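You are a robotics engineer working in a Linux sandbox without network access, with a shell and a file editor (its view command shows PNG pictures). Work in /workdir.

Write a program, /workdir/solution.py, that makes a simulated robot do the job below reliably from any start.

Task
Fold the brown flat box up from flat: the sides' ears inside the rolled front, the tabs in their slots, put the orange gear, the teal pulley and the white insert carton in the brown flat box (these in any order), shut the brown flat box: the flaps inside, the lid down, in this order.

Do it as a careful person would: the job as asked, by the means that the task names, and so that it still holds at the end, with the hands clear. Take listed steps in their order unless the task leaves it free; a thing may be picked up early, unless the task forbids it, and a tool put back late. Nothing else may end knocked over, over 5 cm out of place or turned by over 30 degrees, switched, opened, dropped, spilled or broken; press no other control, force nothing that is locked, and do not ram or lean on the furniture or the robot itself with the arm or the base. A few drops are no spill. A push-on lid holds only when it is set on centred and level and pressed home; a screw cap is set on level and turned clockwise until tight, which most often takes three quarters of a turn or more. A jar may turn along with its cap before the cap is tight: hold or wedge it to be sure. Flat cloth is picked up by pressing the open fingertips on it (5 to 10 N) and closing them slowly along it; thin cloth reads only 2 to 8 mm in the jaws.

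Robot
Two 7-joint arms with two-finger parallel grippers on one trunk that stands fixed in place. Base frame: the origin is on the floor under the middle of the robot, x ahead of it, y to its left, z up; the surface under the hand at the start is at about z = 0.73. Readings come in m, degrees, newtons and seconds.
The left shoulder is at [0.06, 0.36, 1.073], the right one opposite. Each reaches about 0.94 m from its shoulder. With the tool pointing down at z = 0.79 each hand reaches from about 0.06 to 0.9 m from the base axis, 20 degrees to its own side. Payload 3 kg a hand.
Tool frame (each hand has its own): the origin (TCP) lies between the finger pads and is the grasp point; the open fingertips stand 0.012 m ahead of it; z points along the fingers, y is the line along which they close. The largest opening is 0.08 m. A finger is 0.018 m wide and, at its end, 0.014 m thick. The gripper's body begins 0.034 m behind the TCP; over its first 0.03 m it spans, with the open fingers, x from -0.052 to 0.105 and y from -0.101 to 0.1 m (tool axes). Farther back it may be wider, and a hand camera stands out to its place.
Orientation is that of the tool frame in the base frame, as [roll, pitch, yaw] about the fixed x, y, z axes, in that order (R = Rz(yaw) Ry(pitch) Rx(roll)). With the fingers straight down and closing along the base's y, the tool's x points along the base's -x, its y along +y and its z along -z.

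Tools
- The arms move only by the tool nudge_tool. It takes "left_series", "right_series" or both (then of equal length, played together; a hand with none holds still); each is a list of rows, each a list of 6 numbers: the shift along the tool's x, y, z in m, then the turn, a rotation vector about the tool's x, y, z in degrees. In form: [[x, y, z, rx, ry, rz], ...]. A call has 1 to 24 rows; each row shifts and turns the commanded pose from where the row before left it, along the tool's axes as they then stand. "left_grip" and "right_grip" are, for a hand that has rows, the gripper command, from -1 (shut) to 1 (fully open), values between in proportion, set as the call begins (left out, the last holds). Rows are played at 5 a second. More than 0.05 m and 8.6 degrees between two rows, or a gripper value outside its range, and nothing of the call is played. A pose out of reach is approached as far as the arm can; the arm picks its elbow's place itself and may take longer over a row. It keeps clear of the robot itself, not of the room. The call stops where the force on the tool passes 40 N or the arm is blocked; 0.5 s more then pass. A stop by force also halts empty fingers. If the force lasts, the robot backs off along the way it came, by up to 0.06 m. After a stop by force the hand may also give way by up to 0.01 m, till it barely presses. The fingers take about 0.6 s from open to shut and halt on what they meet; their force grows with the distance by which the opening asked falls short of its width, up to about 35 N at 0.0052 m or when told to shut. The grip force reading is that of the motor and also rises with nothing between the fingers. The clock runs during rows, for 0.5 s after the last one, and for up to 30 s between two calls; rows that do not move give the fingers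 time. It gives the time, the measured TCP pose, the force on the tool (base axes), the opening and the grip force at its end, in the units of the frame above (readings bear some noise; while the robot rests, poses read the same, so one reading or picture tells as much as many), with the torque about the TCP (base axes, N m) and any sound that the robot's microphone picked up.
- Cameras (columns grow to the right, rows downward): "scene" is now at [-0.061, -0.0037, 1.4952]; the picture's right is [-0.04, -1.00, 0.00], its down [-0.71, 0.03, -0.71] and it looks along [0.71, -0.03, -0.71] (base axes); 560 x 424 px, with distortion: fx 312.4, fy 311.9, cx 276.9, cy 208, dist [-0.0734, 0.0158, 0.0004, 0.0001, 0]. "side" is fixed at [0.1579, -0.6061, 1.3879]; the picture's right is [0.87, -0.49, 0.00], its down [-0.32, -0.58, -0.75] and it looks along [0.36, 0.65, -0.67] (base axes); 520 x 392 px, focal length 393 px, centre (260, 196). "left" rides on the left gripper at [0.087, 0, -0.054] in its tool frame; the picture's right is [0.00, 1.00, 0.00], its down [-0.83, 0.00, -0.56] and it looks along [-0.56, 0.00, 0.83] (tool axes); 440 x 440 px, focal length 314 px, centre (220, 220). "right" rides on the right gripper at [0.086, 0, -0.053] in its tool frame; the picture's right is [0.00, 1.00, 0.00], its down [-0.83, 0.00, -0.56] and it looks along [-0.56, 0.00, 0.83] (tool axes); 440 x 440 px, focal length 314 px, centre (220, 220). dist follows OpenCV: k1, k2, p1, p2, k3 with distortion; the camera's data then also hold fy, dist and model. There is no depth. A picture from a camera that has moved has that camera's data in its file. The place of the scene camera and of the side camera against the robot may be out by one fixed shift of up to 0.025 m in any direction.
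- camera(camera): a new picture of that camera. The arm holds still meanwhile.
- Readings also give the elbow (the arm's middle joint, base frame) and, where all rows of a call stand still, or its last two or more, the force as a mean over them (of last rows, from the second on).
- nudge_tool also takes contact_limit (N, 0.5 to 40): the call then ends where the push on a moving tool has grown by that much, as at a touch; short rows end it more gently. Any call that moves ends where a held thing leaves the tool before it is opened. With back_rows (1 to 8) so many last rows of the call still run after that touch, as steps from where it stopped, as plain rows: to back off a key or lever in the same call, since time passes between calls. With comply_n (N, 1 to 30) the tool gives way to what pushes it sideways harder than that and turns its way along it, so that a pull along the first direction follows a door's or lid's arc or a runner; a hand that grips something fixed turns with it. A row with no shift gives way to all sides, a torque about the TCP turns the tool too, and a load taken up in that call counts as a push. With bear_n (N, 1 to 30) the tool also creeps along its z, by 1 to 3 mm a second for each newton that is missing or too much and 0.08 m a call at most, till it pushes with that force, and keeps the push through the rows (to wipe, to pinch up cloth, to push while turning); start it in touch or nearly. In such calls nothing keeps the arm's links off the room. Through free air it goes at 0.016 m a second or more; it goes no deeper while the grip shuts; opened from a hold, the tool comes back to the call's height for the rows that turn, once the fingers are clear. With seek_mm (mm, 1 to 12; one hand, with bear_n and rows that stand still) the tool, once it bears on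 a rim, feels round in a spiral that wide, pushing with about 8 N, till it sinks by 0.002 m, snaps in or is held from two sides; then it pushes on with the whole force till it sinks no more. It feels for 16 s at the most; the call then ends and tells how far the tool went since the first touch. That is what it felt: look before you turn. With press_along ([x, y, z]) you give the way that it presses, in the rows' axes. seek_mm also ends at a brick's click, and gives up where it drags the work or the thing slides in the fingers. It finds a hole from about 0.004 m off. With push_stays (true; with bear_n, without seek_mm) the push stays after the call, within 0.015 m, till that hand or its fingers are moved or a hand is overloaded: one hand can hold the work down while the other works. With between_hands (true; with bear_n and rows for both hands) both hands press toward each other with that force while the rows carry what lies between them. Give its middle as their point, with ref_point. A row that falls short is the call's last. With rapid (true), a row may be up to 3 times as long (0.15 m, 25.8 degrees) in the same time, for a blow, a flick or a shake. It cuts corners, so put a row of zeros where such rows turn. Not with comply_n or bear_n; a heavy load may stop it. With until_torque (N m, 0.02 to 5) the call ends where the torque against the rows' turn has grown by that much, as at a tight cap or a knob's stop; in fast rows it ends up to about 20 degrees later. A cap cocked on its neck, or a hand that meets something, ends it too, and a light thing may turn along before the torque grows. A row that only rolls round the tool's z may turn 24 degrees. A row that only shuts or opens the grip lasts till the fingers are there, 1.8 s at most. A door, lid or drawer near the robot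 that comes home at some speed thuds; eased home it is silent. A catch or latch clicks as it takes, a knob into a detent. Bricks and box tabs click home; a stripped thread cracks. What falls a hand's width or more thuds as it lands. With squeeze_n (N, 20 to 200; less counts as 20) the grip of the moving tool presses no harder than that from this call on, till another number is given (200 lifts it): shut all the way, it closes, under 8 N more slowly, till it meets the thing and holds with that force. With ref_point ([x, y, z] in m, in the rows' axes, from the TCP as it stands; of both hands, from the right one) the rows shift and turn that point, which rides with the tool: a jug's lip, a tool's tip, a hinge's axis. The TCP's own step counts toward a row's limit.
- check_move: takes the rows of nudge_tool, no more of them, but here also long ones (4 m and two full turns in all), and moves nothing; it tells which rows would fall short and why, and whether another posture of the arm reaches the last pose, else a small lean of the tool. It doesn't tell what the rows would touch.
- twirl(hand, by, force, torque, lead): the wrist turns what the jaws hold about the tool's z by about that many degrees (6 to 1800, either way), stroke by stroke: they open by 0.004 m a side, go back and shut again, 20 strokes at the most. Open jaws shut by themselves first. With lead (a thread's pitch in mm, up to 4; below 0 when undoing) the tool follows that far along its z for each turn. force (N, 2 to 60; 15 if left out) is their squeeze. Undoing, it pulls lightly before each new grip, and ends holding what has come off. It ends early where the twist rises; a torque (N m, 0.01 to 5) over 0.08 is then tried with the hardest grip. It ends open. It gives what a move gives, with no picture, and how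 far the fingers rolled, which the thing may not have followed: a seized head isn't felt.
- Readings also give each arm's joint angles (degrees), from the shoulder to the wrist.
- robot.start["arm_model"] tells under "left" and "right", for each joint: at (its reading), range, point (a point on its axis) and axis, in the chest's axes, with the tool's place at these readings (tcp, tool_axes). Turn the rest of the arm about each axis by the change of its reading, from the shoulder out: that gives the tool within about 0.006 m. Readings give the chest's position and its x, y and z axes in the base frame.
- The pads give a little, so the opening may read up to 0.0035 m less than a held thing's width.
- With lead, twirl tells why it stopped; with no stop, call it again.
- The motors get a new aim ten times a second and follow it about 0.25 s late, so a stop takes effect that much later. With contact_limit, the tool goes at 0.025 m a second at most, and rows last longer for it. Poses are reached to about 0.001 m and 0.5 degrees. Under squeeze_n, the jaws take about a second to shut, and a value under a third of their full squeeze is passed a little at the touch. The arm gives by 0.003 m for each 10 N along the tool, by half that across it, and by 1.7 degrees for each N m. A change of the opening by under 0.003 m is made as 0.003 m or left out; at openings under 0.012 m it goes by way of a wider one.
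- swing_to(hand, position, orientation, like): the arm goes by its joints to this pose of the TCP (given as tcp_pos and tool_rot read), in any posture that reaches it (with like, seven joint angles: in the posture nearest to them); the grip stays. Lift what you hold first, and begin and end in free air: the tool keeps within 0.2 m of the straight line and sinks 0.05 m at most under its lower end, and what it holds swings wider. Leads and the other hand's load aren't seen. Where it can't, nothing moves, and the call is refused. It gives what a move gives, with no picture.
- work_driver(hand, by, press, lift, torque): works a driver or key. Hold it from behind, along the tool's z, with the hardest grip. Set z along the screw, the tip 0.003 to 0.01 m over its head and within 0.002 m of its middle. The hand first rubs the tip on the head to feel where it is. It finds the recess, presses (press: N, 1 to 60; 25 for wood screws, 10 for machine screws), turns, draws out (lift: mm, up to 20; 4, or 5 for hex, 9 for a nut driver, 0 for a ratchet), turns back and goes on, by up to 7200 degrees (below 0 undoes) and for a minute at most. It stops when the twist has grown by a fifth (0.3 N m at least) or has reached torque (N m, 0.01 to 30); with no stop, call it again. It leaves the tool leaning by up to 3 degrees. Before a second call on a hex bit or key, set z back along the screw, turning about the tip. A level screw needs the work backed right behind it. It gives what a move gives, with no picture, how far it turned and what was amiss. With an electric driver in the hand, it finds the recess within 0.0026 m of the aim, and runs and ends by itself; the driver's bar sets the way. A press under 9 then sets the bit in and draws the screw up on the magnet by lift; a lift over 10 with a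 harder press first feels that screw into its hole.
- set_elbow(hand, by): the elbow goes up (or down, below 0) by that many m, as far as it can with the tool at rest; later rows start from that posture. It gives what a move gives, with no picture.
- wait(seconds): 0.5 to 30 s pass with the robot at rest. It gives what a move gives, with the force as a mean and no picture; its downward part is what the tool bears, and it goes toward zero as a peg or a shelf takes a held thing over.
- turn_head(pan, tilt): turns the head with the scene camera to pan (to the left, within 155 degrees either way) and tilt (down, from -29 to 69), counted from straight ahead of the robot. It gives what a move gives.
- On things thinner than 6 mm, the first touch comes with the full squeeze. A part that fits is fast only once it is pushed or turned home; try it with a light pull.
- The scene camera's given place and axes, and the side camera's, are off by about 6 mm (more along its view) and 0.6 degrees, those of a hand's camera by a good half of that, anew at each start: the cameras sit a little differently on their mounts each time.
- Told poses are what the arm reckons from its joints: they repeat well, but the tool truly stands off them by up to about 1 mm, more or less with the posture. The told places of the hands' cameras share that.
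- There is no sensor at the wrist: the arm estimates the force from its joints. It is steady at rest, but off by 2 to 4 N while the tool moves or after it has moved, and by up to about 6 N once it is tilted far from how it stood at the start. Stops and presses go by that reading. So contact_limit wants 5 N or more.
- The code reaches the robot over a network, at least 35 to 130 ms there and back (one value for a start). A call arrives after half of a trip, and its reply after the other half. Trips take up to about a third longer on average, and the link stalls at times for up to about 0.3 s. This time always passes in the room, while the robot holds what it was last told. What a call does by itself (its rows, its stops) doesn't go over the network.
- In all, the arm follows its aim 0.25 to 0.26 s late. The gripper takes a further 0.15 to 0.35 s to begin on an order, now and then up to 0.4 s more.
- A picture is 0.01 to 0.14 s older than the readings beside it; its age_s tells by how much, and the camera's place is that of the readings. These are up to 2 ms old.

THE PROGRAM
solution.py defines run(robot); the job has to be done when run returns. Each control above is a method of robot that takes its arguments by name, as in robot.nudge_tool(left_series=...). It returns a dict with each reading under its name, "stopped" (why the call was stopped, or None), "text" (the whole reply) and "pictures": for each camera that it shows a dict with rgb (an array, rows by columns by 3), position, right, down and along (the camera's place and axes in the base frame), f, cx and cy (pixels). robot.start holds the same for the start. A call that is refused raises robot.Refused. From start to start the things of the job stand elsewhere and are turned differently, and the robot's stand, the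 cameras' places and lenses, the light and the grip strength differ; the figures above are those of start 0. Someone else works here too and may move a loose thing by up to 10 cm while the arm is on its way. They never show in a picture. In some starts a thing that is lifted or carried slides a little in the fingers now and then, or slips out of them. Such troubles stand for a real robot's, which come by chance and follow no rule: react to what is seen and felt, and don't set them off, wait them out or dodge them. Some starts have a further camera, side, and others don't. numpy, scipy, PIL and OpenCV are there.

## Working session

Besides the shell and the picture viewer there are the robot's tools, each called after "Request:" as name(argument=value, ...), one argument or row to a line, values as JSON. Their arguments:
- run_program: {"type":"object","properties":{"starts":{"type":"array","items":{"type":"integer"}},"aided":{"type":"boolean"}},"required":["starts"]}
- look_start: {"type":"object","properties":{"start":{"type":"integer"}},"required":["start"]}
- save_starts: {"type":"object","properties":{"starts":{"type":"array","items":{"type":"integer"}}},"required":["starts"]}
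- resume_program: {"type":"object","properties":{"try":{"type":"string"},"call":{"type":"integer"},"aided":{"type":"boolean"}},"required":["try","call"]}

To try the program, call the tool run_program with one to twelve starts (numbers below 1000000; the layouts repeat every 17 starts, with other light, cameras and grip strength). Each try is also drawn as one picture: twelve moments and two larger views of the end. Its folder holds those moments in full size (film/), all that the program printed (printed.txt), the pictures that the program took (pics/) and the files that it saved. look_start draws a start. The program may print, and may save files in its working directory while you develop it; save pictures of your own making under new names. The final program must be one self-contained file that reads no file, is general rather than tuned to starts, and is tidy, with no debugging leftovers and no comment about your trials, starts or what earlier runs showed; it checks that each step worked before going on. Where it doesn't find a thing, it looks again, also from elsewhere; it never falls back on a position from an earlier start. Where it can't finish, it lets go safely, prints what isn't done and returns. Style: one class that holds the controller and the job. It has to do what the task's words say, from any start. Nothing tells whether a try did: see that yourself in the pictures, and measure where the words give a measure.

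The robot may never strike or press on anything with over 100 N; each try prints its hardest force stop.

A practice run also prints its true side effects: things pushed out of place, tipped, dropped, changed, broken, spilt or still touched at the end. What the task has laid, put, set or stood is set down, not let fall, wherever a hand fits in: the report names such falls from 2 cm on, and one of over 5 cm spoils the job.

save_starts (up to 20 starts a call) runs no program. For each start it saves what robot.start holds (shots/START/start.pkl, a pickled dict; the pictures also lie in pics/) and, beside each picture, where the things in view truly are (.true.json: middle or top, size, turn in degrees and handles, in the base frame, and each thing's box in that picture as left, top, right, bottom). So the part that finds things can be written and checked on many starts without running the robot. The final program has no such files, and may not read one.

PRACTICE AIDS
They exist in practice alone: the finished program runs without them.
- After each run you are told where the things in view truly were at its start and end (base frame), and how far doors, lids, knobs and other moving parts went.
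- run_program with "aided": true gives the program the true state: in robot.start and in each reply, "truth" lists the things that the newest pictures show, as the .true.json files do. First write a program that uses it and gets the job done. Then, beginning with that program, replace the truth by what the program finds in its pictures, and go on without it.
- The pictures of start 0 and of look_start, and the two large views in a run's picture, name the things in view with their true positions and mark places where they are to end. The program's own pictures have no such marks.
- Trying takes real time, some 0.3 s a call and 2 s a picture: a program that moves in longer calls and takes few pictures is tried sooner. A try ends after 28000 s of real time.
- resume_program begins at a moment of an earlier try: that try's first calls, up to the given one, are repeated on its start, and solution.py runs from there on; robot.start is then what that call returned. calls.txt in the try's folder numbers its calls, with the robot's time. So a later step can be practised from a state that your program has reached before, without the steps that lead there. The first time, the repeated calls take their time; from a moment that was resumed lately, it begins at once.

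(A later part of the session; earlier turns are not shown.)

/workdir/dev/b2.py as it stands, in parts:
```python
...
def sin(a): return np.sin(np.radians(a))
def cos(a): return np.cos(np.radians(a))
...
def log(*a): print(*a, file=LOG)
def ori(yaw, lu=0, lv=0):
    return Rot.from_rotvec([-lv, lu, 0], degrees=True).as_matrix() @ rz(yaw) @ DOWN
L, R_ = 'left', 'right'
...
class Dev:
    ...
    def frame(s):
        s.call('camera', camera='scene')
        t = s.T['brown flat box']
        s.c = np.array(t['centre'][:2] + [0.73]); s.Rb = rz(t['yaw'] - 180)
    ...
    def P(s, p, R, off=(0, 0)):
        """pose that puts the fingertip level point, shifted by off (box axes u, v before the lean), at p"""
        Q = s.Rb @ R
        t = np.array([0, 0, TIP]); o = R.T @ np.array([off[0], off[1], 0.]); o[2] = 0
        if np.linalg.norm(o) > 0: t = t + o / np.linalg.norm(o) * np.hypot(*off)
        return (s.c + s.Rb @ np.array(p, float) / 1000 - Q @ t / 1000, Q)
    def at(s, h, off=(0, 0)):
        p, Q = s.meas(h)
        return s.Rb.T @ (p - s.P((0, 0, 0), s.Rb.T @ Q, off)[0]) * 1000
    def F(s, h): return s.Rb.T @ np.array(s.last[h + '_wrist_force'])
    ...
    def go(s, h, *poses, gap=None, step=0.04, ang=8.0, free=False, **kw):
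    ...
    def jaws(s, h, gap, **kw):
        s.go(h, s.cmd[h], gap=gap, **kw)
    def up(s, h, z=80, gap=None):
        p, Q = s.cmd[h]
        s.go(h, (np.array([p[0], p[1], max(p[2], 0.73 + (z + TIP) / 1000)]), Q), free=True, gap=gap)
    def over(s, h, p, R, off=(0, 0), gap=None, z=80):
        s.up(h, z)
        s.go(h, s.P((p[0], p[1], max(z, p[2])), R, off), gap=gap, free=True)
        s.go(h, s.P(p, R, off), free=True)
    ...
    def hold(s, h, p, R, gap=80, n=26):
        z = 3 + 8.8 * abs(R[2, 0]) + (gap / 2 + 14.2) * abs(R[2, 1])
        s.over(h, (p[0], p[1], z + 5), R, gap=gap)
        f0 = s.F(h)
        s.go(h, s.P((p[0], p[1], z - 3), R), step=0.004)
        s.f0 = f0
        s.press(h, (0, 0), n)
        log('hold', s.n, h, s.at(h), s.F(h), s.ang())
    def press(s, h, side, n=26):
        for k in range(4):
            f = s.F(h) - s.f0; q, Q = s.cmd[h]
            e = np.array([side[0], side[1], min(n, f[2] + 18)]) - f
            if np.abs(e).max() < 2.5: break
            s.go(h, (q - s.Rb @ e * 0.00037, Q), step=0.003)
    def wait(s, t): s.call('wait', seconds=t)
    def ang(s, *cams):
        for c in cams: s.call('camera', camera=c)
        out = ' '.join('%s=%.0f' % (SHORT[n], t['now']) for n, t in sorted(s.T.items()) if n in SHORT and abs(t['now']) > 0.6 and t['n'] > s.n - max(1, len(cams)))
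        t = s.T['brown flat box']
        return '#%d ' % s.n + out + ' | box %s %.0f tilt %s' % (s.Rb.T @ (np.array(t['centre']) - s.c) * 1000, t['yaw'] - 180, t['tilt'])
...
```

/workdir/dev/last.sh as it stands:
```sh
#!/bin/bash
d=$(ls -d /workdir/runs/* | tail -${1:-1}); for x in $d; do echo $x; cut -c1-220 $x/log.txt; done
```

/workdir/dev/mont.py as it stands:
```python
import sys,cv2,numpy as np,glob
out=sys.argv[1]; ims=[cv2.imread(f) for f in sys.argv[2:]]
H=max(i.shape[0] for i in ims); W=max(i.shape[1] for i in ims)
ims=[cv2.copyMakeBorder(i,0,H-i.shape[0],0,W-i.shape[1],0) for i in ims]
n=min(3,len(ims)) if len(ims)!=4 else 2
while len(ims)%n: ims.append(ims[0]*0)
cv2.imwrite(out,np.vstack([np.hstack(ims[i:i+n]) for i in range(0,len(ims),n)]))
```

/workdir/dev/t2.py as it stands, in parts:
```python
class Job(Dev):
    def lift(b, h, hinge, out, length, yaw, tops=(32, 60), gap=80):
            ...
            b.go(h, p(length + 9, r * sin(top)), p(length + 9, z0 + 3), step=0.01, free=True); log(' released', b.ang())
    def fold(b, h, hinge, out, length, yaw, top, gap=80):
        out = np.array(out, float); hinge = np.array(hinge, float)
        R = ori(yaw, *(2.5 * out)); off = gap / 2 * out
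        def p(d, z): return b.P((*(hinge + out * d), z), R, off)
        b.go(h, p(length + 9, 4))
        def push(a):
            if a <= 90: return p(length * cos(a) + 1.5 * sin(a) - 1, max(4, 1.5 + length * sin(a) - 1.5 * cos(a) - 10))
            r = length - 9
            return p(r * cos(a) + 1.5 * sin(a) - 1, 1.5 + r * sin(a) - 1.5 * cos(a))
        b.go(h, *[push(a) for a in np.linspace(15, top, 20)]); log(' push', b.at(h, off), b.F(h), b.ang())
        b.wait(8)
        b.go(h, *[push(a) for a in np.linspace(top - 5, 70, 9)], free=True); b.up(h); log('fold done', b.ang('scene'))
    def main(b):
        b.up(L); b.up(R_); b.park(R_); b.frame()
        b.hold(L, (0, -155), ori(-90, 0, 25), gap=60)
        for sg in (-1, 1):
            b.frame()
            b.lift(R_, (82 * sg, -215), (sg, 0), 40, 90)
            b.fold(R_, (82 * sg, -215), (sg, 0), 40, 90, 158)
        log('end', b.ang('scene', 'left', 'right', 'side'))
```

View /workdir/v/o.png

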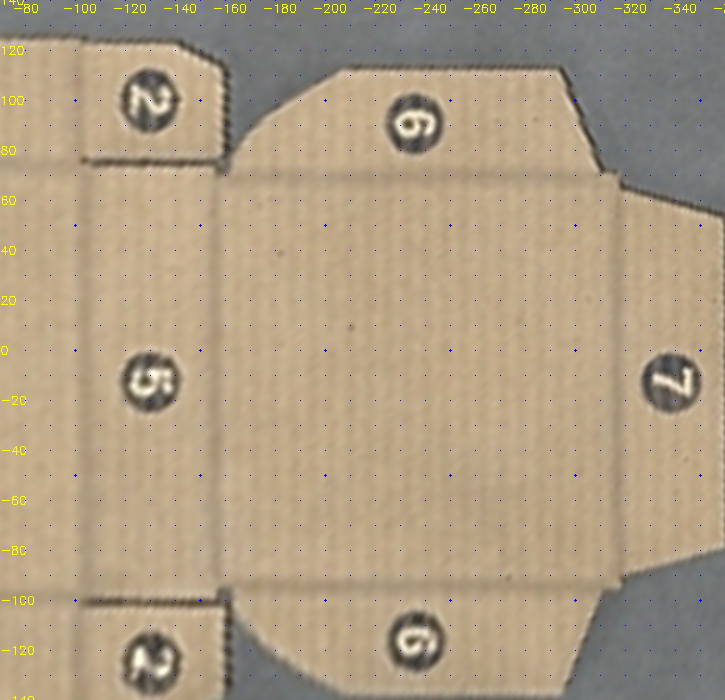

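Request:
resume_program(
  try="031_start11",
  call=163,
  aided=true,
)

```text
start 11: the program ran to its end; ended at 342 s after 36 calls; force stops 1, the hardest at 42 N; side effects: parts box lid is still touched; parts box right dust is still touched; picture: runs/032_start11/film.png
truly, at the start (base frame, m): brown flat box middle [0.605, -0.07, 0.731], turned -174.0 degrees; orange gear middle [0.524, 0.178, 0.741], turned 11.0 degrees; brown flat box inside top [0.605, -0.072, 0.733], turned -174.0 degrees; teal pulley middle [0.607, 0.193, 0.74], turned 3.0 degrees; white insert carton middle [0.776, 0.18, 0.74], turned -62.0 degrees; brown flat box back wall middle [0.617, -0.182, 0.731], turned to -0.0 degrees (shut 90.0, open 0.0); brown flat box right back ear middle [0.506, -0.194, 0.731], turned to 0.0 degrees (shut 90.0, open 0.0); brown flat box right side middle [0.493, -0.083, 0.731], turned to 0.0 degrees (shut 90.0, open 0.0); brown flat box lid middle [0.629, -0.288, 0.731], turned to 0.0 degrees (shut 90.0, open 0.0); brown flat box right lid wing middle [0.528, -0.303, 0.731], turned to 0.0 degrees (shut 90.0, open 0.0); brown flat box left back ear middle [0.729, -0.169, 0.731], turned to 0.0 degrees (shut 90.0, open 0.0); brown flat box left side middle [0.716, -0.058, 0.731], turned to 0.0 degrees (shut 90.0, open 0.0); brown flat box left lid wing middle [0.731, -0.28, 0.731], turned to 0.0 degrees (shut 90.0, open 0.0); brown flat box front wall middle [0.593, 0.041, 0.731], turned to -0.0 degrees (shut 90.0, open 0.0); brown flat box inner wall middle [0.586, 0.098, 0.731], turned to -0.0 degrees (shut 90.0, open 0.0); brown flat box right front ear middle [0.481, 0.029, 0.731], turned to -0.0 degrees (shut 90.0,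 open 0.0)
truly, at the end (base frame, m): brown flat box middle [0.609, -0.065, 0.732], turned -170.0 degrees; orange gear middle [0.524, 0.178, 0.741], turned 11.0 degrees; brown flat box inside top [0.609, -0.066, 0.733], turned -170.0 degrees; teal pulley middle [0.607, 0.193, 0.74], turned 3.0 degrees; white insert carton middle [0.776, 0.18, 0.74], turned -62.0 degrees; brown flat box back wall middle [0.629, -0.175, 0.731], turned to -0.0 degrees (shut 90.0, open 0.0); brown flat box right lid wing middle [0.57, -0.298, 0.751], turned to 96.0 degrees (shut 90.0, open 0.0); brown flat box lid middle [0.648, -0.28, 0.731], turned to 0.0 degrees (shut 90.0, open 0.0); brown flat box right back ear middle [0.567, -0.159, 0.758], turned to 86.0 degrees (shut 90.0, open 0.0); brown flat box left back ear middle [0.682, -0.138, 0.758], turned to 86.2 degrees (shut 90.0, open 0.0); brown flat box lid flap middle [0.666, -0.381, 0.732], turned to 0.0 degrees (shut 90.0, open 0.0); brown flat box left lid wing middle [0.749, -0.266, 0.732], turned to 0.2 degrees (shut 90.0, open 0.0); brown flat box right side middle [0.524, -0.08, 0.757], turned to 88.9 degrees (shut 90.0, open 0.0); brown flat box left side middle [0.695, -0.049, 0.757], turned to 88.9 degrees (shut 90.0, open 0.0); brown flat box inner wall middle [0.595, 0.014, 0.758], turned to 96.8 degrees (shut 90.0, open 0.0); brown flat box wall top middle [0.594, 0.018, 0.783], turned to 82.3 degrees (shut 90.0, open 0.0)
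truly, parts that move: brown flat box back wall turns from 90 (shut) to 0 (open) degrees: -0 at the start, -1.5 to -0 on the way, -0 at the end; brown flat box right back ear turns from 90 (shut) to 0 (open) degrees: 0 at the start, 0 to 86 on the way, 86 at the end; brown flat box right side turns from 90 (shut) to 0 (open) degrees: 0 at the start, 0 to 88.9 on the way, 88.9 at the end; brown flat box lid turns from 90 (shut) to 0 (open) degrees: 0 at the start, 0 to 1.2 on the way, 0 at the end; brown flat box right lid wing turns from 90 (shut) to 0 (open) degrees: 0 at the start, 0 to 97.2 on the way, 96 at the end; brown flat box left back ear turns from 90 (shut) to 0 (open) degrees: 0 at the start, 0 to 86.2 on the way, 86.2 at the end; brown flat box left side turns from 90 (shut) to 0 (open) degrees: 0 at the start, 0 to 88.9 on the way, 88.9 at the end; brown flat box left lid wing turns from 90 (shut) to 0 (open) degrees: 0 at the start, 0 to 0.2 on the way, 0.2 at the end
```

```bash
cd /workdir && dev/last.sh
```

```text
/workdir/runs/032_start11
hold 13 left [   0.5 -155.3    6.4] [-1.3  3.  23.5] #13 IW=97 fbe=86 FS=89 nbe=86 NS=89 WT=82 | box [0. 0. 2.] -353 tilt 0
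 lift 32 0.6 2.1 [-14.8  -0.8   2.3] [-119.9 -216.6   16.6] [-15.4  -2.3  -1.4] [ 9.4 -0.6 23.5] #25 IW=97 fbe=86 FS=89 nbe=86 nw=22 NS=89 WT=82 | box [0.1 1.  2. ] -352 tilt 0
 released #26 IW=97 fbe=86 FS=89 nbe=86 nw=5 NS=89 WT=82 | box [0.1 1.  2. ] -353 tilt 0
 lift 60 0.6 -0.8 [-13.6  -1.1   1.2] [-102.4 -215.5   33.2] [-9.9  0.6  4.3] [ 8.3 -0.1 24. ] #29 IW=97 fbe=86 FS=89 nbe=86 nw=61 NS=89 WT=82 | box [0.1 1.  2. ] -352 tilt 0
 released #30 IW=97 fbe=86 FS=89 nbe=86 nw=28 NS=89 WT=82 | box [0.1 1.  2. ] -352 tilt 0
STOP 32 stopped in row 19 (right hand): the force on the tool passed its limit at 42 N (the readings are from after the stop) (hand on the other arm); the com
ABORT #36 IW=97 fbe=86 FS=89 nbe=86 nw=96 NS=89 WT=82 | box [5.3 2.4 2. ] -350 tilt 0
```

```bash
cd /workdir && python3 - <<'E'
s=open('dev/t2.py').read()
s=s.replace("def fold(b, h, hinge, out, length, yaw, top, gap=80):","def fold(b, h, hinge, out, length, yaw, top, gap=80, lv=0):")
s=s.replace("""R = ori(yaw, *(2.5 * out)); off = gap / 2 * out
        def p(d, z): return b.P((*(hinge + out * d), z), R, off)
        b.go(h, p(length + 9, 4))""","""R = ori(yaw, 2.5 * out[0], 2.5 * out[1] + lv); off = gap / 2 * out
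        def p(d, z): return b.P((*(hinge + out * d), z), R, off)
        b.go(h, p(length + 9, 5))""")
s=s.replace("b.fold(R_, (82 * sg, -215), (sg, 0), 40, 90, 158)","b.fold(R_, (82 * sg, -240), (sg, 0), 40, 90, 158, lv=-10)")
s=s.replace("        log('end'","""        b.over(R_, (0, -330, 80), ori(0))
        b.hold(L, (0, -185), ori(-90, 0, 25), gap=60); b.frame()
        b.lift(R_, (0, -300.8), (0, -1), 42, 0, gap=60)
        b.fold(R_, (0, -300.8), (0, -1), 42, 0, 158, gap=60)
        log('end'""")
open('dev/t2.py','w').write(s)
E
cat dev/b2.py dev/t2.py > solution.py
```

```text
(no output)
```

Request:
resume_program(
  try="031_start11",
  call=163,
  aided=true,
)

```text
start 11: the program ran to its end; ended at 444 s after 91 calls; force stops 1, the hardest at 40 N; side effects: parts box lid is still touched; picture: runs/033_start11/film.png
truly, at the start (base frame, m): brown flat box middle [0.605, -0.07, 0.731], turned -174.0 degrees; orange gear middle [0.524, 0.178, 0.741], turned 11.0 degrees; brown flat box inside top [0.605, -0.072, 0.733], turned -174.0 degrees; teal pulley middle [0.607, 0.193, 0.74], turned 3.0 degrees; white insert carton middle [0.776, 0.18, 0.74], turned -62.0 degrees; brown flat box back wall middle [0.617, -0.182, 0.731], turned to -0.0 degrees (shut 90.0, open 0.0); brown flat box right back ear middle [0.506, -0.194, 0.731], turned to 0.0 degrees (shut 90.0, open 0.0); brown flat box right side middle [0.493, -0.083, 0.731], turned to 0.0 degrees (shut 90.0, open 0.0); brown flat box lid middle [0.629, -0.288, 0.731], turned to 0.0 degrees (shut 90.0, open 0.0); brown flat box right lid wing middle [0.528, -0.303, 0.731], turned to 0.0 degrees (shut 90.0, open 0.0); brown flat box left back ear middle [0.729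, -0.169, 0.731], turned to 0.0 degrees (shut 90.0, open 0.0); brown flat box left side middle [0.716, -0.058, 0.731], turned to 0.0 degrees (shut 90.0, open 0.0); brown flat box left lid wing middle [0.731, -0.28, 0.731], turned to 0.0 degrees (shut 90.0, open 0.0); brown flat box front wall middle [0.593, 0.041, 0.731], turned to -0.0 degrees (shut 90.0, open 0.0); brown flat box inner wall middle [0.586, 0.098, 0.731], turned to -0.0 degrees (shut 90.0, open 0.0); brown flat box right front ear middle [0.481, 0.029, 0.731], turned to -0.0 degrees (shut 90.0, open 0.0)
truly, at the end (base frame, m): brown flat box middle [0.602, -0.061, 0.732], turned -173.0 degrees; orange gear middle [0.524, 0.178, 0.741], turned 11.0 degrees; brown flat box inside top [0.602, -0.062, 0.733], turned -173.0 degrees; teal pulley middle [0.607, 0.193, 0.74], turned 3.0 degrees; white insert carton middle [0.776, 0.18, 0.74], turned -62.0 degrees; brown flat box lid flap middle [0.643, -0.378, 0.74], turned to 24.3 degrees (shut 90.0, open 0.0); brown flat box lid middle [0.63, -0.278, 0.731], turned to 0.0 degrees (shut 90.0, open 0.0); brown flat box back wall middle [0.616, -0.172, 0.732], turned to -0.0 degrees (shut 90.0, open 0.0); brown flat box left lid wing middle [0.711, -0.271, 0.751], turned to 90.9 degrees (shut 90.0, open 0.0); brown flat box right lid wing middle [0.55, -0.292, 0.751], turned to 93.4 degrees (shut 90.0, open 0.0); brown flat box left back ear middle [0.671, -0.138, 0.758], turned to 86.1 degrees (shut 90.0, open 0.0); brown flat box right back ear middle [0.555, -0.153, 0.758], turned to 86.0 degrees (shut 90.0, open 0.0); brown flat box left side middle [0.688, -0.05, 0.757], turned to 88.9 degrees (shut 90.0, open 0.0); brown flat box right side middle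 [0.516, -0.072, 0.757], turned to 88.9 degrees (shut 90.0, open 0.0); brown flat box inner wall middle [0.592, 0.018, 0.758], turned to 96.9 degrees (shut 90.0, open 0.0); brown flat box wall top middle [0.591, 0.022, 0.783], turned to 82.3 degrees (shut 90.0, open 0.0)
truly, parts that move: brown flat box back wall turns from 90 (shut) to 0 (open) degrees: -0 at the start, -0.1 to -0 on the way, -0 at the end; brown flat box right back ear turns from 90 (shut) to 0 (open) degrees: 0 at the start, 0 to 86 on the way, 86 at the end; brown flat box right side turns from 90 (shut) to 0 (open) degrees: 0 at the start, 0 to 88.9 on the way, 88.9 at the end; brown flat box lid turns from 90 (shut) to 0 (open) degrees: 0 at the start, 0 to 0.1 on the way, 0 at the end; brown flat box right lid wing turns from 90 (shut) to 0 (open) degrees: 0 at the start, 0 to 157.2 on the way, 93.4 at the end; brown flat box left back ear turns from 90 (shut) to 0 (open) degrees: 0 at the start, 0 to 86.2 on the way, 86.1 at the end; brown flat box left side turns from 90 (shut) to 0 (open) degrees: 0 at the start, 0 to 88.9 on the way, 88.9 at the end; brown flat box left lid wing turns from 90 (shut) to 0 (open) degrees: 0 at the start, 0 to 153.4 on the way, 90.9 at the end
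```

```bash
cd /workdir && dev/last.sh
```

```text
/workdir/runs/033_start11
hold 14 left [   0.8 -155.4    6.3] [-1.5  3.4 25.5] #14 IW=97 fbe=86 FS=89 nbe=86 NS=89 WT=82 | box [ 0.9 -1.1  2. ] -353 tilt 0
 lift 32 0.5 2.6 [-15.6  -0.5   4.6] [-120.6 -216.2   16.6] [-15.5  -2.5  -1. ] [ 7.8  2.8 25.8] #24 IW=97 fbe=86 FS=89 nbe=86 nw=23 NS=89 WT=82 | box [-1.   0.1  2. ] -352 tilt 0
 released #25 IW=97 fbe=86 FS=89 nbe=86 nw=5 NS=89 WT=82 | box [-1.   0.1  2. ] -352 tilt 0
 lift 60 0.5 -0.7 [-15.1   1.5   1.3] [-103.8 -215.4   32.2] [-12.    0.2   5. ] [ 7.5  2.6 26. ] #28 IW=97 fbe=86 FS=89 nbe=86 nw=60 NS=89 WT=82 | box [-1.   0.1  2. ] -352 tilt 0
 released #29 IW=97 fbe=86 FS=89 nbe=86 nw=27 NS=89 WT=82 | box [-1.   0.1  2. ] -352 tilt 0
 push [ -52.2 -240.5   16.3] [-6.1  0.9  2.8] #31 IW=97 fbe=86 FS=89 nbe=86 nw=157 NS=89 WT=82 | box [-1.   0.1  2. ] -352 tilt 0
fold done #35 IW=97 fbe=86 FS=89 nbe=86 nw=93 NS=89 WT=82 | box [-1.   0.1  2. ] -352 tilt 0
 lift 32 0.2 -1.0 [12.9 -2.2 -0.9] [ 114.4 -215.9   21.1] [ 9.8 -0.6 -1.6] [-5.9 -0.4 27.1] #47 IW=97 fbe=86 fw=29 FS=89 nbe=86 nw=93 NS=89 WT=82 | box [-1.   0.1  2. ] -353 tilt 0
 released #48 IW=97 fbe=86 fw=9 FS=89 nbe=86 nw=93 NS=89 WT=82 | box [-1.   0.1  2. ] -353 tilt 0
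 lift 60 0.2 -1.8 [10.7 -0.9 -0.4] [  98.7 -215.3   31.5] [5.1 0.5 0.3] [-5.6 -0.3 26.7] #51 IW=97 fbe=86 fw=61 FS=89 nbe=86 nw=93 NS=89 WT=82 | box [-1.   0.1  2. ] -353 tilt 0
 released #52 IW=97 fbe=86 fw=28 FS=89 nbe=86 nw=93 NS=89 WT=82 | box [-1.   0.1  2. ] -353 tilt 0
 push [  53.1 -238.7   16.5] [-1.7  1.1  6.2] #54 IW=97 fbe=86 fw=152 FS=89 nbe=86 nw=93 NS=89 WT=82 | box [-1.   0.1  2. ] -353 tilt 0
fold done #58 IW=97 fbe=86 fw=91 FS=89 nbe=86 nw=93 NS=89 WT=82 | box [-1.   0.1  2. ] -353 tilt 0
hold 69 left [  -0.1 -185.8    6.2] [-1.8  2.5 25.2] #69 IW=97 fbe=86 fw=91 FS=89 nbe=86 nw=93 NS=89 WT=82 | box [-0.7  2.1  2. ] -353 tilt 0
 lift 32 0.4 0.1 [ -1.  -11.6  -1. ] [   0.2 -337.6   20.1] [ -2.  -11.6   0.4] [ 0.1  9.  26.8] #80 FW=90 IW=97 fbe=86 fw=91 FS=89 flap=27 nbe=86 nw=93 NS=89 WT=82 | box [0. 0. 2.] -353 tilt 0
 released #81 FW=90 IW=97 fbe=86 fw=91 FS=89 flap=8 nbe=86 nw=93 NS=89 WT=82 | box [0. 0. 2.] -353 tilt 0
 lift 60 0.4 -0.5 [ -1.9 -10.4   0.4] [  -0.3 -326.5   30.5] [  0.2 -18.5  -4.3] [-3.4 17.1 28.1] #84 FW=90 IW=97 fbe=86 fw=91 FS=89 flap=54 nbe=86 nw=93 NS=89 WT=82 | box [0. 0. 2.] -353 tilt 0
 released #85 FW=90 IW=97 fbe=86 fw=91 FS=89 flap=24 nbe=86 nw=93 NS=89 WT=82 | box [0. 0. 2.] -353 tilt 0
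STOP 87 stopped in row 9 (left hand): the force on the tool passed its limit at 40 N (the readings are from after the stop) (hand on the other arm); the comma
ABORT #91 FW=90 IW=97 fbe=86 fw=91 FS=89 flap=24 nbe=86 nw=93 NS=89 WT=82 | box [-0.3  6.1  2. ] -353 tilt 0
```

```bash
cd /workdir && sed -n '240,256p' runs/033_start11/calls.txt; cat > dev/t3.py <<'E'
class Job(Dev):
    def st(b, h, *t): log(*t, b.at(h), b.F(h), '%.1f' % (b.last[h + '_grip_width'] * 1000), b.ang(), b.last.get('heard', ''))
    def flap(b, h=R_):
        R = ori(90, 0, -10); off = (0, 8.8); length = 42
        def p(d, z): return b.P((0, -300.8 - d, z), R, off)
        b.over(h, (0, -352, 8), R, off, gap=50)
        def push(a):
            if a <= 90: return p(length * cos(a) + 1.5 * sin(a) - 1, max(7, 1.5 + length * sin(a) - 1.5 * cos(a) - 10))
            r = length - 9
            return p(r * cos(a) + 1.5 * sin(a) - 1, 1.5 + r * sin(a) - 1.5 * cos(a))
        b.go(h, *[push(a) for a in np.linspace(15, 158, 20)]); b.st(h, 'push')
        b.wait(8)
        b.go(h, *[push(a) for a in np.linspace(153, 70, 9)], free=True); b.up(h); log('fold done', b.ang('scene'))
    def raise_lid(b, h=R_):
        b.over(h, (0, -300, 24), ori(0), gap=40)
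        b.jaws(h, 0, squeeze_n=20); b.st(h, 'grip')
        def p(a): return b.P((0, -86.5 - 213.5 * cos(a) + 22.5 * sin(0.7 * a), 1.5 + 213.5 * sin(a) + 22.5 * cos(0.7 * a)), ori(0, 0, 0.7 * a))
        for a0 in (0, 15, 30):
            b.go(h, *[p(a) for a in np.linspace(a0, a0 + 15, 6)[1:]]); b.st(h, 'raise', a0 + 15)
        b.wait(5)
        b.go(h, *[p(a) for a in np.linspace(45, 24, 6)[1:]]); b.st(h, 'back')
        b.jaws(h, 30); b.up(h, 170); log('raised', b.ang('scene'))
    def main(b):
        b.up(R_); b.frame()
        b.flap()
        b.over(R_, (0, -330, 80), ori(0))
        b.frame()
        R = ori(-90, 0, 40)
        b.over(L, (0, 80, 68), R, gap=60, z=120); b.f0 = b.F(L)
        b.go(L, b.P((0, 84, 51), R, (0, 8.8)), step=0.003); b.press(L, (0, 0), 18); b.st(L, 'hold')
        b.raise_lid()
        log('end', b.ang('scene', 'left', 'right', 'side'))
E
cat dev/b2.py dev/t3.py > solution.py
```

```text
240 421.6 s nudge_tool
241 422.3 s nudge_tool
242 423.5 s nudge_tool
243 428.9 s nudge_tool
244 430.4 s nudge_tool
245 432.0 s nudge_tool
246 433.4 s nudge_tool
247 438.8 s nudge_tool
248 440.7 s nudge_tool
249 441.5 s nudge_tool
250 443.8 s nudge_tool
251 443.9 s camera
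252 444.0 s camera
253 444.1 s camera
254 444.1 s camera
```

Request:
resume_program(
  try="033_start11",
  call=248,
  aided=true,
)

```text
start 11: the program ran to its end; ended at 498 s after 37 calls; force stops 0; side effects: parts box roll is still touched; picture: runs/034_start11/film.png
truly, at the start (base frame, m): brown flat box middle [0.605, -0.07, 0.731], turned -174.0 degrees; orange gear middle [0.524, 0.178, 0.741], turned 11.0 degrees; brown flat box inside top [0.605, -0.072, 0.733], turned -174.0 degrees; teal pulley middle [0.607, 0.193, 0.74], turned 3.0 degrees; white insert carton middle [0.776, 0.18, 0.74], turned -62.0 degrees; brown flat box back wall middle [0.617, -0.182, 0.731], turned to -0.0 degrees (shut 90.0, open 0.0); brown flat box right back ear middle [0.506, -0.194, 0.731], turned to 0.0 degrees (shut 90.0, open 0.0); brown flat box right side middle [0.493, -0.083, 0.731], turned to 0.0 degrees (shut 90.0, open 0.0); brown flat box lid middle [0.629, -0.288, 0.731], turned to 0.0 degrees (shut 90.0, open 0.0); brown flat box right lid wing middle [0.528, -0.303, 0.731], turned to 0.0 degrees (shut 90.0, open 0.0); brown flat box left back ear middle [0.729, -0.169, 0.731], turned to 0.0 degrees (shut 90.0, open 0.0); brown flat box left side middle [0.716, -0.058, 0.731], turned to 0.0 degrees (shut 90.0, open 0.0); brown flat box left lid wing middle [0.731, -0.28, 0.731], turned to 0.0 degrees (shut 90.0, open 0.0); brown flat box front wall middle [0.593, 0.041, 0.731], turned to -0.0 degrees (shut 90.0, open 0.0); brown flat box inner wall middle [0.586, 0.098, 0.731], turned to -0.0 degrees (shut 90.0, open 0.0); brown flat box right front ear middle [0.481, 0.029, 0.731], turned to -0.0 degrees (shut 90.0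, open 0.0)
truly, at the end (base frame, m): brown flat box middle [0.602, -0.066, 0.731], turned -173.0 degrees; orange gear middle [0.524, 0.178, 0.741], turned 11.0 degrees; brown flat box inside top [0.602, -0.068, 0.733], turned -173.0 degrees; teal pulley middle [0.607, 0.193, 0.74], turned 3.0 degrees; white insert carton middle [0.776, 0.18, 0.74], turned -62.0 degrees; brown flat box wall top middle [0.592, 0.017, 0.783], turned to 82.2 degrees (shut 90.0, open 0.0); brown flat box inner wall middle [0.592, 0.013, 0.758], turned to 96.9 degrees (shut 90.0, open 0.0); brown flat box front wall middle [0.591, 0.02, 0.757], turned to 89.5 degrees (shut 90.0, open 0.0); brown flat box lid flap middle [0.639, -0.36, 0.79], turned to 81.6 degrees (shut 90.0, open 0.0); brown flat box left side middle [0.688, -0.055, 0.757], turned to 88.9 degrees (shut 90.0, open 0.0); brown flat box right side middle [0.516, -0.077, 0.757], turned to 88.9 degrees (shut 90.0, open 0.0); brown flat box lid middle [0.629, -0.282, 0.754], turned to 2.3 degrees (shut 90.0, open 0.0); brown flat box left lid wing middle [0.71, -0.271, 0.774], turned to 90.9 degrees (shut 90.0, open 0.0); brown flat box right lid wing middle [0.549, -0.292, 0.774], turned to 93.4 degrees (shut 90.0, open 0.0); brown flat box left back ear middle [0.671, -0.143, 0.758], turned to 86.2 degrees (shut 90.0, open 0.0); brown flat box right back ear middle [0.555, -0.158, 0.758], turned to 86.0 degrees (shut 90.0, open 0.0)
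truly, parts that move: brown flat box back wall turns from 90 (shut) to 0 (open) degrees: -0 at the start, -0.1 to -0 on the way, -0 at the end; brown flat box right back ear turns from 90 (shut) to 0 (open) degrees: 0 at the start, 0 to 86 on the way, 86 at the end; brown flat box right side turns from 90 (shut) to 0 (open) degrees: 0 at the start, 0 to 88.9 on the way, 88.9 at the end; brown flat box lid turns from 90 (shut) to 0 (open) degrees: 0 at the start, -0.2 to 16.4 on the way, 2.3 at the end; brown flat box right lid wing turns from 90 (shut) to 0 (open) degrees: 0 at the start, 0 to 157.2 on the way, 93.4 at the end; brown flat box left back ear turns from 90 (shut) to 0 (open) degrees: 0 at the start, 0 to 86.2 on the way, 86.2 at the end; brown flat box left side turns from 90 (shut) to 0 (open) degrees: 0 at the start, 0 to 88.9 on the way, 88.9 at the end; brown flat box left lid wing turns from 90 (shut) to 0 (open) degrees: 0 at the start, 0 to 153.4 on the way, 90.9 at the end
```

```bash
cd /workdir && dev/last.sh; d=$(ls -d runs/* | tail -1); python3 dev/mont.py v/m.png $(ls $d/pics/*.png | tail -4); tail -1 $d/calls.txt
```

```text
/workdir/runs/034_start11
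push [   0.2 -277.7   14.5] [-1.8 -1.2  2.4] 50.4 #7 FW=90 IW=97 fbe=86 fw=91 FS=89 flap=158 nbe=86 nw=93 NS=89 WT=82 | box [0. 0. 2.] -353 tilt 0 
fold done #11 FW=90 IW=97 fbe=86 fw=91 FS=89 flap=94 nbe=86 nw=93 NS=89 WT=82 | box [0. 0. 2.] -353 tilt 0
hold [ 0.3 78.4 59.6] [ 1.3 -0.2 16. ] 59.9 #21 FW=90 IW=97 fbe=86 fw=91 FS=89 flap=94 nbe=86 nfe=90 nw=93 NS=89 WT=82 | box [-1.   0.1  2. ] -353 tilt 0 
grip [  -0.8 -300.7   24.3] [-1.3  0.2 -0.6] 2.9 #25 FW=90 IW=97 fbe=86 fw=91 FS=89 flap=90 nbe=86 nfe=90 nw=93 NS=89 WT=82 | box [-1.   0.1  2. ] -353 tilt 0 
raise 15 [   0.5 -289.5   78.7] [-0.  -1.  -2.2] 2.9 #26 FW=90 IW=97 fbe=86 fw=91 FS=89 LID=7 flap=85 nbe=86 nfe=90 nw=93 NS=89 WT=82 | box [-1.   0.1  3. ] -353 tilt 1 
raise 30 [   0.6 -263.8  129.1] [ 1.7 -3.6 -0.8] 2.9 #27 FW=90 IW=97 fbe=86 fw=91 FS=89 LID=16 flap=79 nbe=86 nfe=90 nw=93 NS=89 WT=82 | box [-1.   0.1  3. ] -353 tilt 1 
raise 45 [   1.  -225.6  171.1] [-0.6 -1.7 -0.1] 2.9 #28 FW=90 IW=97 fbe=86 fw=91 FS=89 LID=16 flap=74 nbe=86 nfe=90 nw=93 NS=89 WT=82 | box [-1.   0.1  2. ] -353 tilt 1 
back [   1.1 -275.2  108.6] [-0.2  0.5  0.5] 2.9 #30 FW=90 IW=97 fbe=86 fw=91 FS=89 LID=7 flap=82 nbe=86 nfe=90 nw=93 NS=89 WT=82 | box [-0.9  1.1  2. ] -353 tilt 0 
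raised #33 FW=90 IW=97 fbe=86 fw=91 FS=89 LID=2 flap=82 nfe=90 nw=93 NS=89 WT=82 | box [-0.9  1.1  2. ] -353 tilt 0
end #37 FW=90 IW=97 fbe=86 fw=91 FS=89 LID=2 flap=82 nbe=86 nfe=90 nw=93 NS=89 WT=82 | box [-0.9  1.1  1. ] -353 tilt 0
285 498.0 s camera
```

View /workdir/v/m.png

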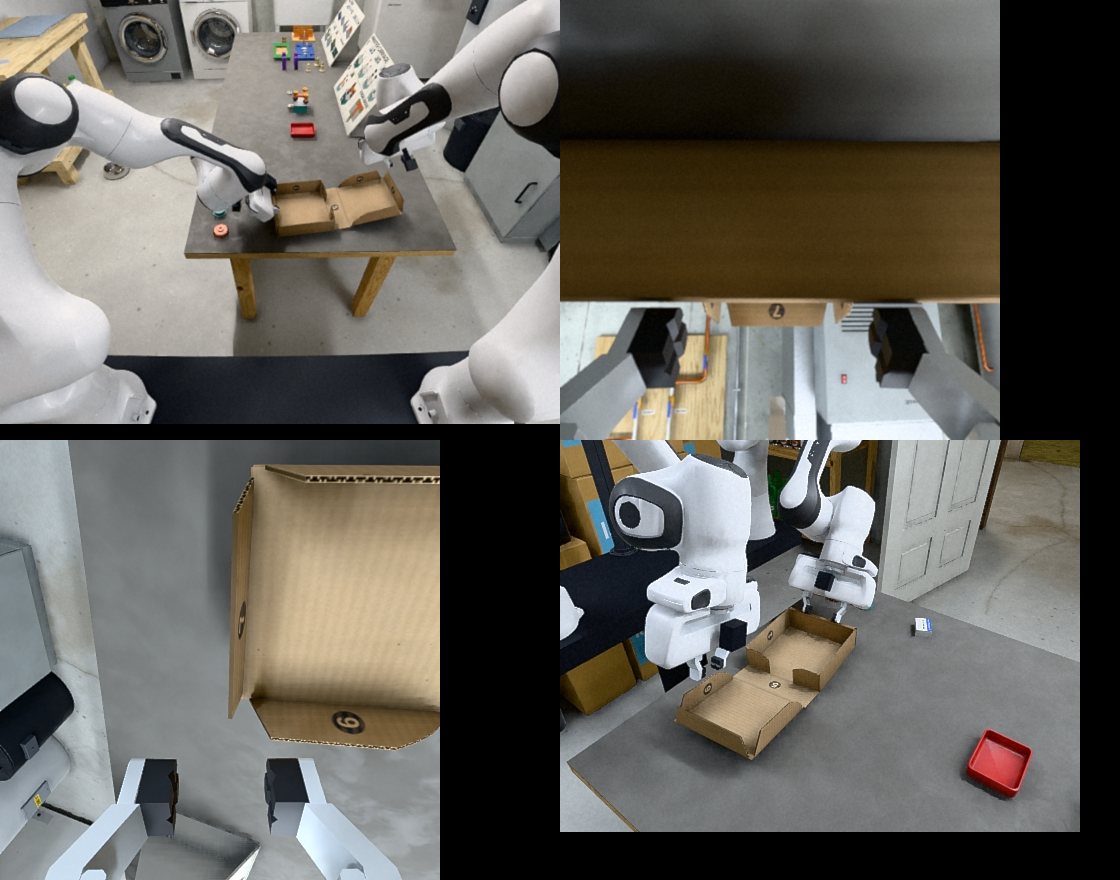

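```bash
cd /workdir && cat > dev/t4.py <<'E'
class Job(Dev):
    def st(b, h, *t): log(*t, b.at(h), b.F(h), b.F(L), b.ang('scene').replace('FW=90 IW=97 ',''), b.last.get('heard', ''))
    def main(b, h=R_):
        off = (0, 8.8)
        def p(T, s=138, lean=None):
            bw = min(90, 0.65 * T)
            v = -86.5 - 51.3 * cos(bw) - s * cos(T) - 1.5 * sin(T); z = 1.5 + 51.3 * sin(bw) + s * sin(T) - 1.5 * cos(T)
            if lean is None: lean = np.interp(T, (0, 20, 120, 165), (-33, -42, -42, -25))
            return b.P((0, v, z), ori(90, 0, lean), off)
        b.over(h, (0, -320, 24), ori(90, 0, -33), off, gap=60, z=170)
        b.go(h, b.P((0, -300, 24), ori(90, 0, -33), off)); b.st(h, 'start')
        T0 = 10
        for T in (30, 60, 90, 120, 140, 150, 158, 164, 168):
            b.go(h, *[p(t, np.interp(t, (10, 30, 120, 160), (160, 138, 138, 110))) for t in np.linspace(T0, T, 6)[1:]]); T0 = T; b.st(h, T)
        log('mid', b.ang('scene', 'left', 'right', 'side'))
        b.go(L, b.P((0, 100, 75), ori(-90, 0, 40), (0, 8.8)), b.P((0, 140, 120), ori(-90, 0, 40), (0, 8.8)), free=True); b.st(h, 'left off')
        for T in (172, 176, 180, 182):
            b.go(h, *[p(t, 110) for t in np.linspace(T0, T, 4)[1:]]); T0 = T; b.st(h, T)
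        b.wait(8); b.st(h, 'held')
        b.up(h, 130); b.wait(3)
        log('end', b.ang('scene', 'left', 'right', 'side'))
E
cat dev/b2.py dev/t4.py > solution.py
```

```text
(no output)
```

Request:
resume_program(
  try="034_start11",
  call=281,
  aided=true,
)

```text
start 11: the program ran to its end; ended at 518 s after 25 calls; force stops 1, the hardest at 40 N; side effects: parts box roll is still touched; parts box lid is still touched; parts box flap is still touched; picture: runs/035_start11/film.png
truly, at the start (base frame, m): brown flat box middle [0.605, -0.07, 0.731], turned -174.0 degrees; orange gear middle [0.524, 0.178, 0.741], turned 11.0 degrees; brown flat box inside top [0.605, -0.072, 0.733], turned -174.0 degrees; teal pulley middle [0.607, 0.193, 0.74], turned 3.0 degrees; white insert carton middle [0.776, 0.18, 0.74], turned -62.0 degrees; brown flat box back wall middle [0.617, -0.182, 0.731], turned to -0.0 degrees (shut 90.0, open 0.0); brown flat box right back ear middle [0.506, -0.194, 0.731], turned to 0.0 degrees (shut 90.0, open 0.0); brown flat box right side middle [0.493, -0.083, 0.731], turned to 0.0 degrees (shut 90.0, open 0.0); brown flat box lid middle [0.629, -0.288, 0.731], turned to 0.0 degrees (shut 90.0, open 0.0); brown flat box right lid wing middle [0.528, -0.303, 0.731], turned to 0.0 degrees (shut 90.0, open 0.0); brown flat box left back ear middle [0.729, -0.169, 0.731], turned to 0.0 degrees (shut 90.0, open 0.0); brown flat box left side middle [0.716, -0.058, 0.731], turned to 0.0 degrees (shut 90.0, open 0.0); brown flat box left lid wing middle [0.731, -0.28, 0.731], turned to 0.0 degrees (shut 90.0, open 0.0); brown flat box front wall middle [0.593, 0.041, 0.731], turned to -0.0 degrees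 (shut 90.0, open 0.0); brown flat box inner wall middle [0.586, 0.098, 0.731], turned to -0.0 degrees (shut 90.0, open 0.0); brown flat box right front ear middle [0.481, 0.029, 0.731], turned to -0.0 degrees (shut 90.0, open 0.0)
truly, at the end (base frame, m): brown flat box middle [0.603, -0.063, 0.731], turned -173.0 degrees; orange gear middle [0.524, 0.178, 0.741], turned 11.0 degrees; teal pulley middle [0.607, 0.193, 0.74], turned 3.0 degrees; white insert carton middle [0.776, 0.18, 0.74], turned -62.0 degrees; brown flat box wall top middle [0.592, 0.02, 0.783], turned to 82.3 degrees (shut 90.0, open 0.0); brown flat box lid middle [0.605, -0.079, 0.816], turned to 70.2 degrees (shut 90.0, open 0.0); brown flat box lid flap middle [0.594, 0.008, 0.832], turned to 75.2 degrees (shut 90.0, open 0.0); brown flat box inner wall middle [0.593, 0.016, 0.758], turned to 96.8 degrees (shut 90.0, open 0.0); brown flat box front wall middle [0.592, 0.023, 0.757], turned to 89.5 degrees (shut 90.0, open 0.0); brown flat box right lid wing middle [0.523, -0.078, 0.799], turned to 93.3 degrees (shut 90.0, open 0.0); brown flat box left lid wing middle [0.684, -0.058, 0.799], turned to 90.9 degrees (shut 90.0, open 0.0); brown flat box back wall middle [0.614, -0.151, 0.757], turned to 85.8 degrees (shut 90.0, open 0.0); brown flat box left side middle [0.689, -0.052, 0.757], turned to 88.9 degrees (shut 90.0, open 0.0); brown flat box right side middle [0.517, -0.074, 0.757], turned to 88.9 degrees (shut 90.0, open 0.0); red scrap tray middle [1.04, -0.1, 0.742], turned -180.0 degrees
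truly, parts that move: brown flat box back wall turns from 90 (shut) to 0 (open) degrees: -0 at the start, -0 to 90.5 on the way, 85.8 at the end; brown flat box right back ear turns from 90 (shut) to 0 (open) degrees: 0 at the start, 0 to 87.8 on the way, 87.8 at the end; brown flat box right side turns from 90 (shut) to 0 (open) degrees: 0 at the start, 0 to 88.9 on the way, 88.9 at the end; brown flat box lid turns from 90 (shut) to 0 (open) degrees: 0 at the start, -0.2 to 70.5 on the way, 70.2 at the end; brown flat box right lid wing turns from 90 (shut) to 0 (open) degrees: 0 at the start, 0 to 93.4 on the way, 93.3 at the end; brown flat box left back ear turns from 90 (shut) to 0 (open) degrees: 0 at the start, 0 to 90.1 on the way, 89.3 at the end; brown flat box left side turns from 90 (shut) to 0 (open) degrees: 0 at the start, 0 to 88.9 on the way, 88.9 at the end; brown flat box left lid wing turns from 90 (shut) to 0 (open) degrees: 0 at the start, 0 to 90.9 on the way, 90.9 at the end
```

```bash
cd /workdir && dev/last.sh; d=$(ls -d runs/* | tail -1); python3 dev/mont.py v/m.png $(ls $d/pics/*side.png | tail -2) $(ls $d/pics/*left.png | tail -2); tail -1 $d/calls.txt
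```

```text
/workdir/runs/035_start11
start [  -0.6 -306.7   18.6] [-3.8 -1.3 -1.6] [-0.3  0.4 15.7] #6 fbe=86 fw=91 FS=89 LID=2 flap=82 nbe=86 nw=93 NS=89 WT=82 | box [0. 0. 2.] -353 tilt 0 
30 [  -0.  -265.8   81.8] [ -5.8 -11.    2.4] [-3.   3.8 18.1] #8 fbe=86 fw=91 FS=89 LID=15 flap=82 nbe=86 nw=93 NS=89 WT=82 | box [0.4 3.  1. ] -353 tilt 0 
60 [   0.1 -203.   145.8] [-3.1 -3.3 -1.3] [-2.6  3.1 17.9] #10 BW=39 fbe=86 fw=91 FS=89 LID=20 flap=82 nw=93 NS=89 WT=82 | box [0.4 3.  2. ] -353 tilt 0 
90 [  -0.  -121.2  176.8] [-3.8 -2.3 -0.9] [-2.5  2.8 17.6] #12 BW=67 fw=91 FS=89 LID=20 flap=82 nbe=88 nw=93 NS=89 WT=82 | box [0.4 3.  1. ] -353 tilt 0 
120 [  0.6 -35.5 166. ] [-2.9 -2.9  0.7] [-2.6  3.2 17.9] #14 BW=90 fbe=90 fw=91 FS=89 LID=24 flap=82 nw=93 NS=89 WT=82 | box [0.4 3.  1. ] -353 tilt 0 
140 [ -0.1   0.4 128.9] [-3.6 -4.2 -0.1] [-2.4  3.1 17.6] #16 BW=90 fbe=90 fw=91 FS=89 LID=48 flap=82 nw=93 NS=89 WT=82 | box [0.4 3.  1. ] -353 tilt 0 
150 [ -0.2   6.9 108.1] [-4.9 -1.   2.1] [-2.9  3.3 18.1] #18 BW=90 fbe=90 fw=91 FS=89 LID=58 flap=82 nw=93 NS=89 WT=82 | box [0.4 3.  1. ] -353 tilt 0 
158 [ 0.2  7.3 97.3] [-9.6 -4.3 15.5] [-2.7  4.3 16.7] #20 BW=88 fbe=90 fw=91 FS=89 LID=66 flap=78 nw=93 NS=89 WT=82 | box [0.4 3.  1. ] -353 tilt 0 
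STOP 21 stopped in row 5 (right hand): the force on the tool passed its limit at 40 N (the readings are from after the stop); the commanded pose is now the me
ABORT #25 BW=86 FW=90 IW=97 fbe=89 fw=91 FS=89 LID=70 flap=75 nw=93 NS=89 WT=82 | box [1.4 2.9 1. ] -353 tilt 0
306 517.7 s camera
```

View /workdir/v/m.png

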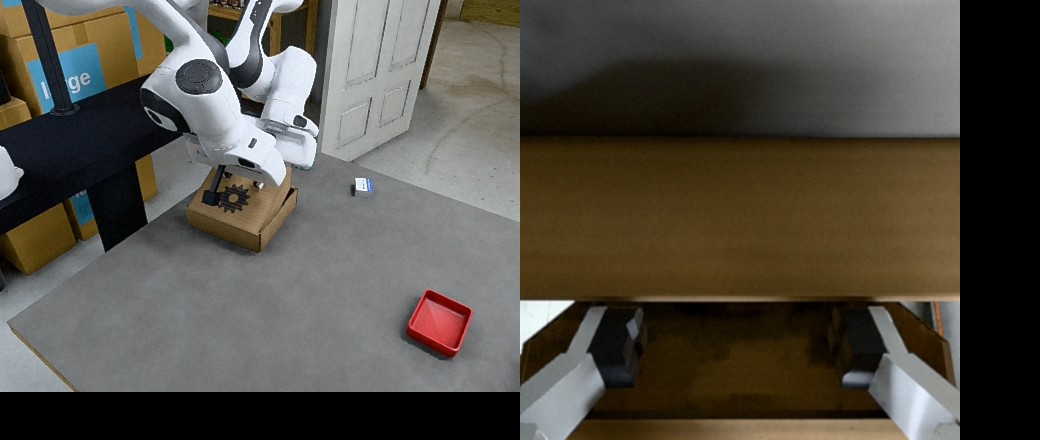

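```bash
cd /workdir
cat > dev/t4.py <<'E'
class Job(Dev):
    def st(b, h, *t): log(*t, b.at(h), b.F(h), b.F(L), b.ang('scene').replace('FW=90 ',''), b.last.get('heard', ''))
    def main(b, h=R_):
        off = (0, 8.8)
        def p(T, s=None, lean=None):
            bw = min(90, 0.73 * T)
            if s is None: s = np.interp(T, (10, 30, 110, 128, 158), (160, 138, 138, 115, 75))
            v = -86.5 - 51.3 * cos(bw) - s * cos(T) - 1.5 * sin(T); z = 1.5 + 51.3 * sin(bw) + s * sin(T) - 1.5 * cos(T)
            if lean is None: lean = np.interp(T, (0, 20, 120, 158), (-33, -42, -42, -20))
            o = 8.8 if 180 - T > -lean else -8.8
            return b.P((0, v, z), ori(90, 0, lean), (0, o))
        def q(v, z): return b.P((0, v, z), ori(-90, 0, 40), (0, -8.8))
        b.over(h, (0, -320, 24), ori(90, 0, -33), off, gap=60, z=170)
        b.go(h, b.P((0, -300, 24), ori(90, 0, -33), off)); b.st(h, 'start')
        b.go(h, *[p(t) for t in np.linspace(10, 128, 24)[1:]]); b.st(h, 128)
        b.go(L, q(74, 75), q(115, 82), free=True)
        b.go(h, *[p(t) for t in np.linspace(128, 158, 10)[1:]]); b.st(h, 158)
        for v in (90, 80, 72, 66):
            b.go(L, q(v, 82), step=0.004); b.st(h, 'flap', v)
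        b.go(h, p(162), step=0.002); b.st(h, 162)
        b.go(L, q(69, 69), step=0.004); b.st(h, 'flap down')
        b.go(h, p(169), step=0.002); b.st(h, 169)
        log('mid', b.ang('scene', 'left', 'right', 'side'))
        b.go(L, q(90, 72), q(140, 120), free=True); b.st(h, 'left off')
        for T in (174, 178, 180, 183):
            b.go(h, p(T), step=0.002); b.st(h, T)
        b.wait(8); b.st(h, 'held')
        b.up(h, 130); b.wait(3)
        log('end', b.ang('scene', 'left', 'right', 'side'))
E
cat dev/b2.py dev/t4.py > solution.py
```

```text
(no output)
```

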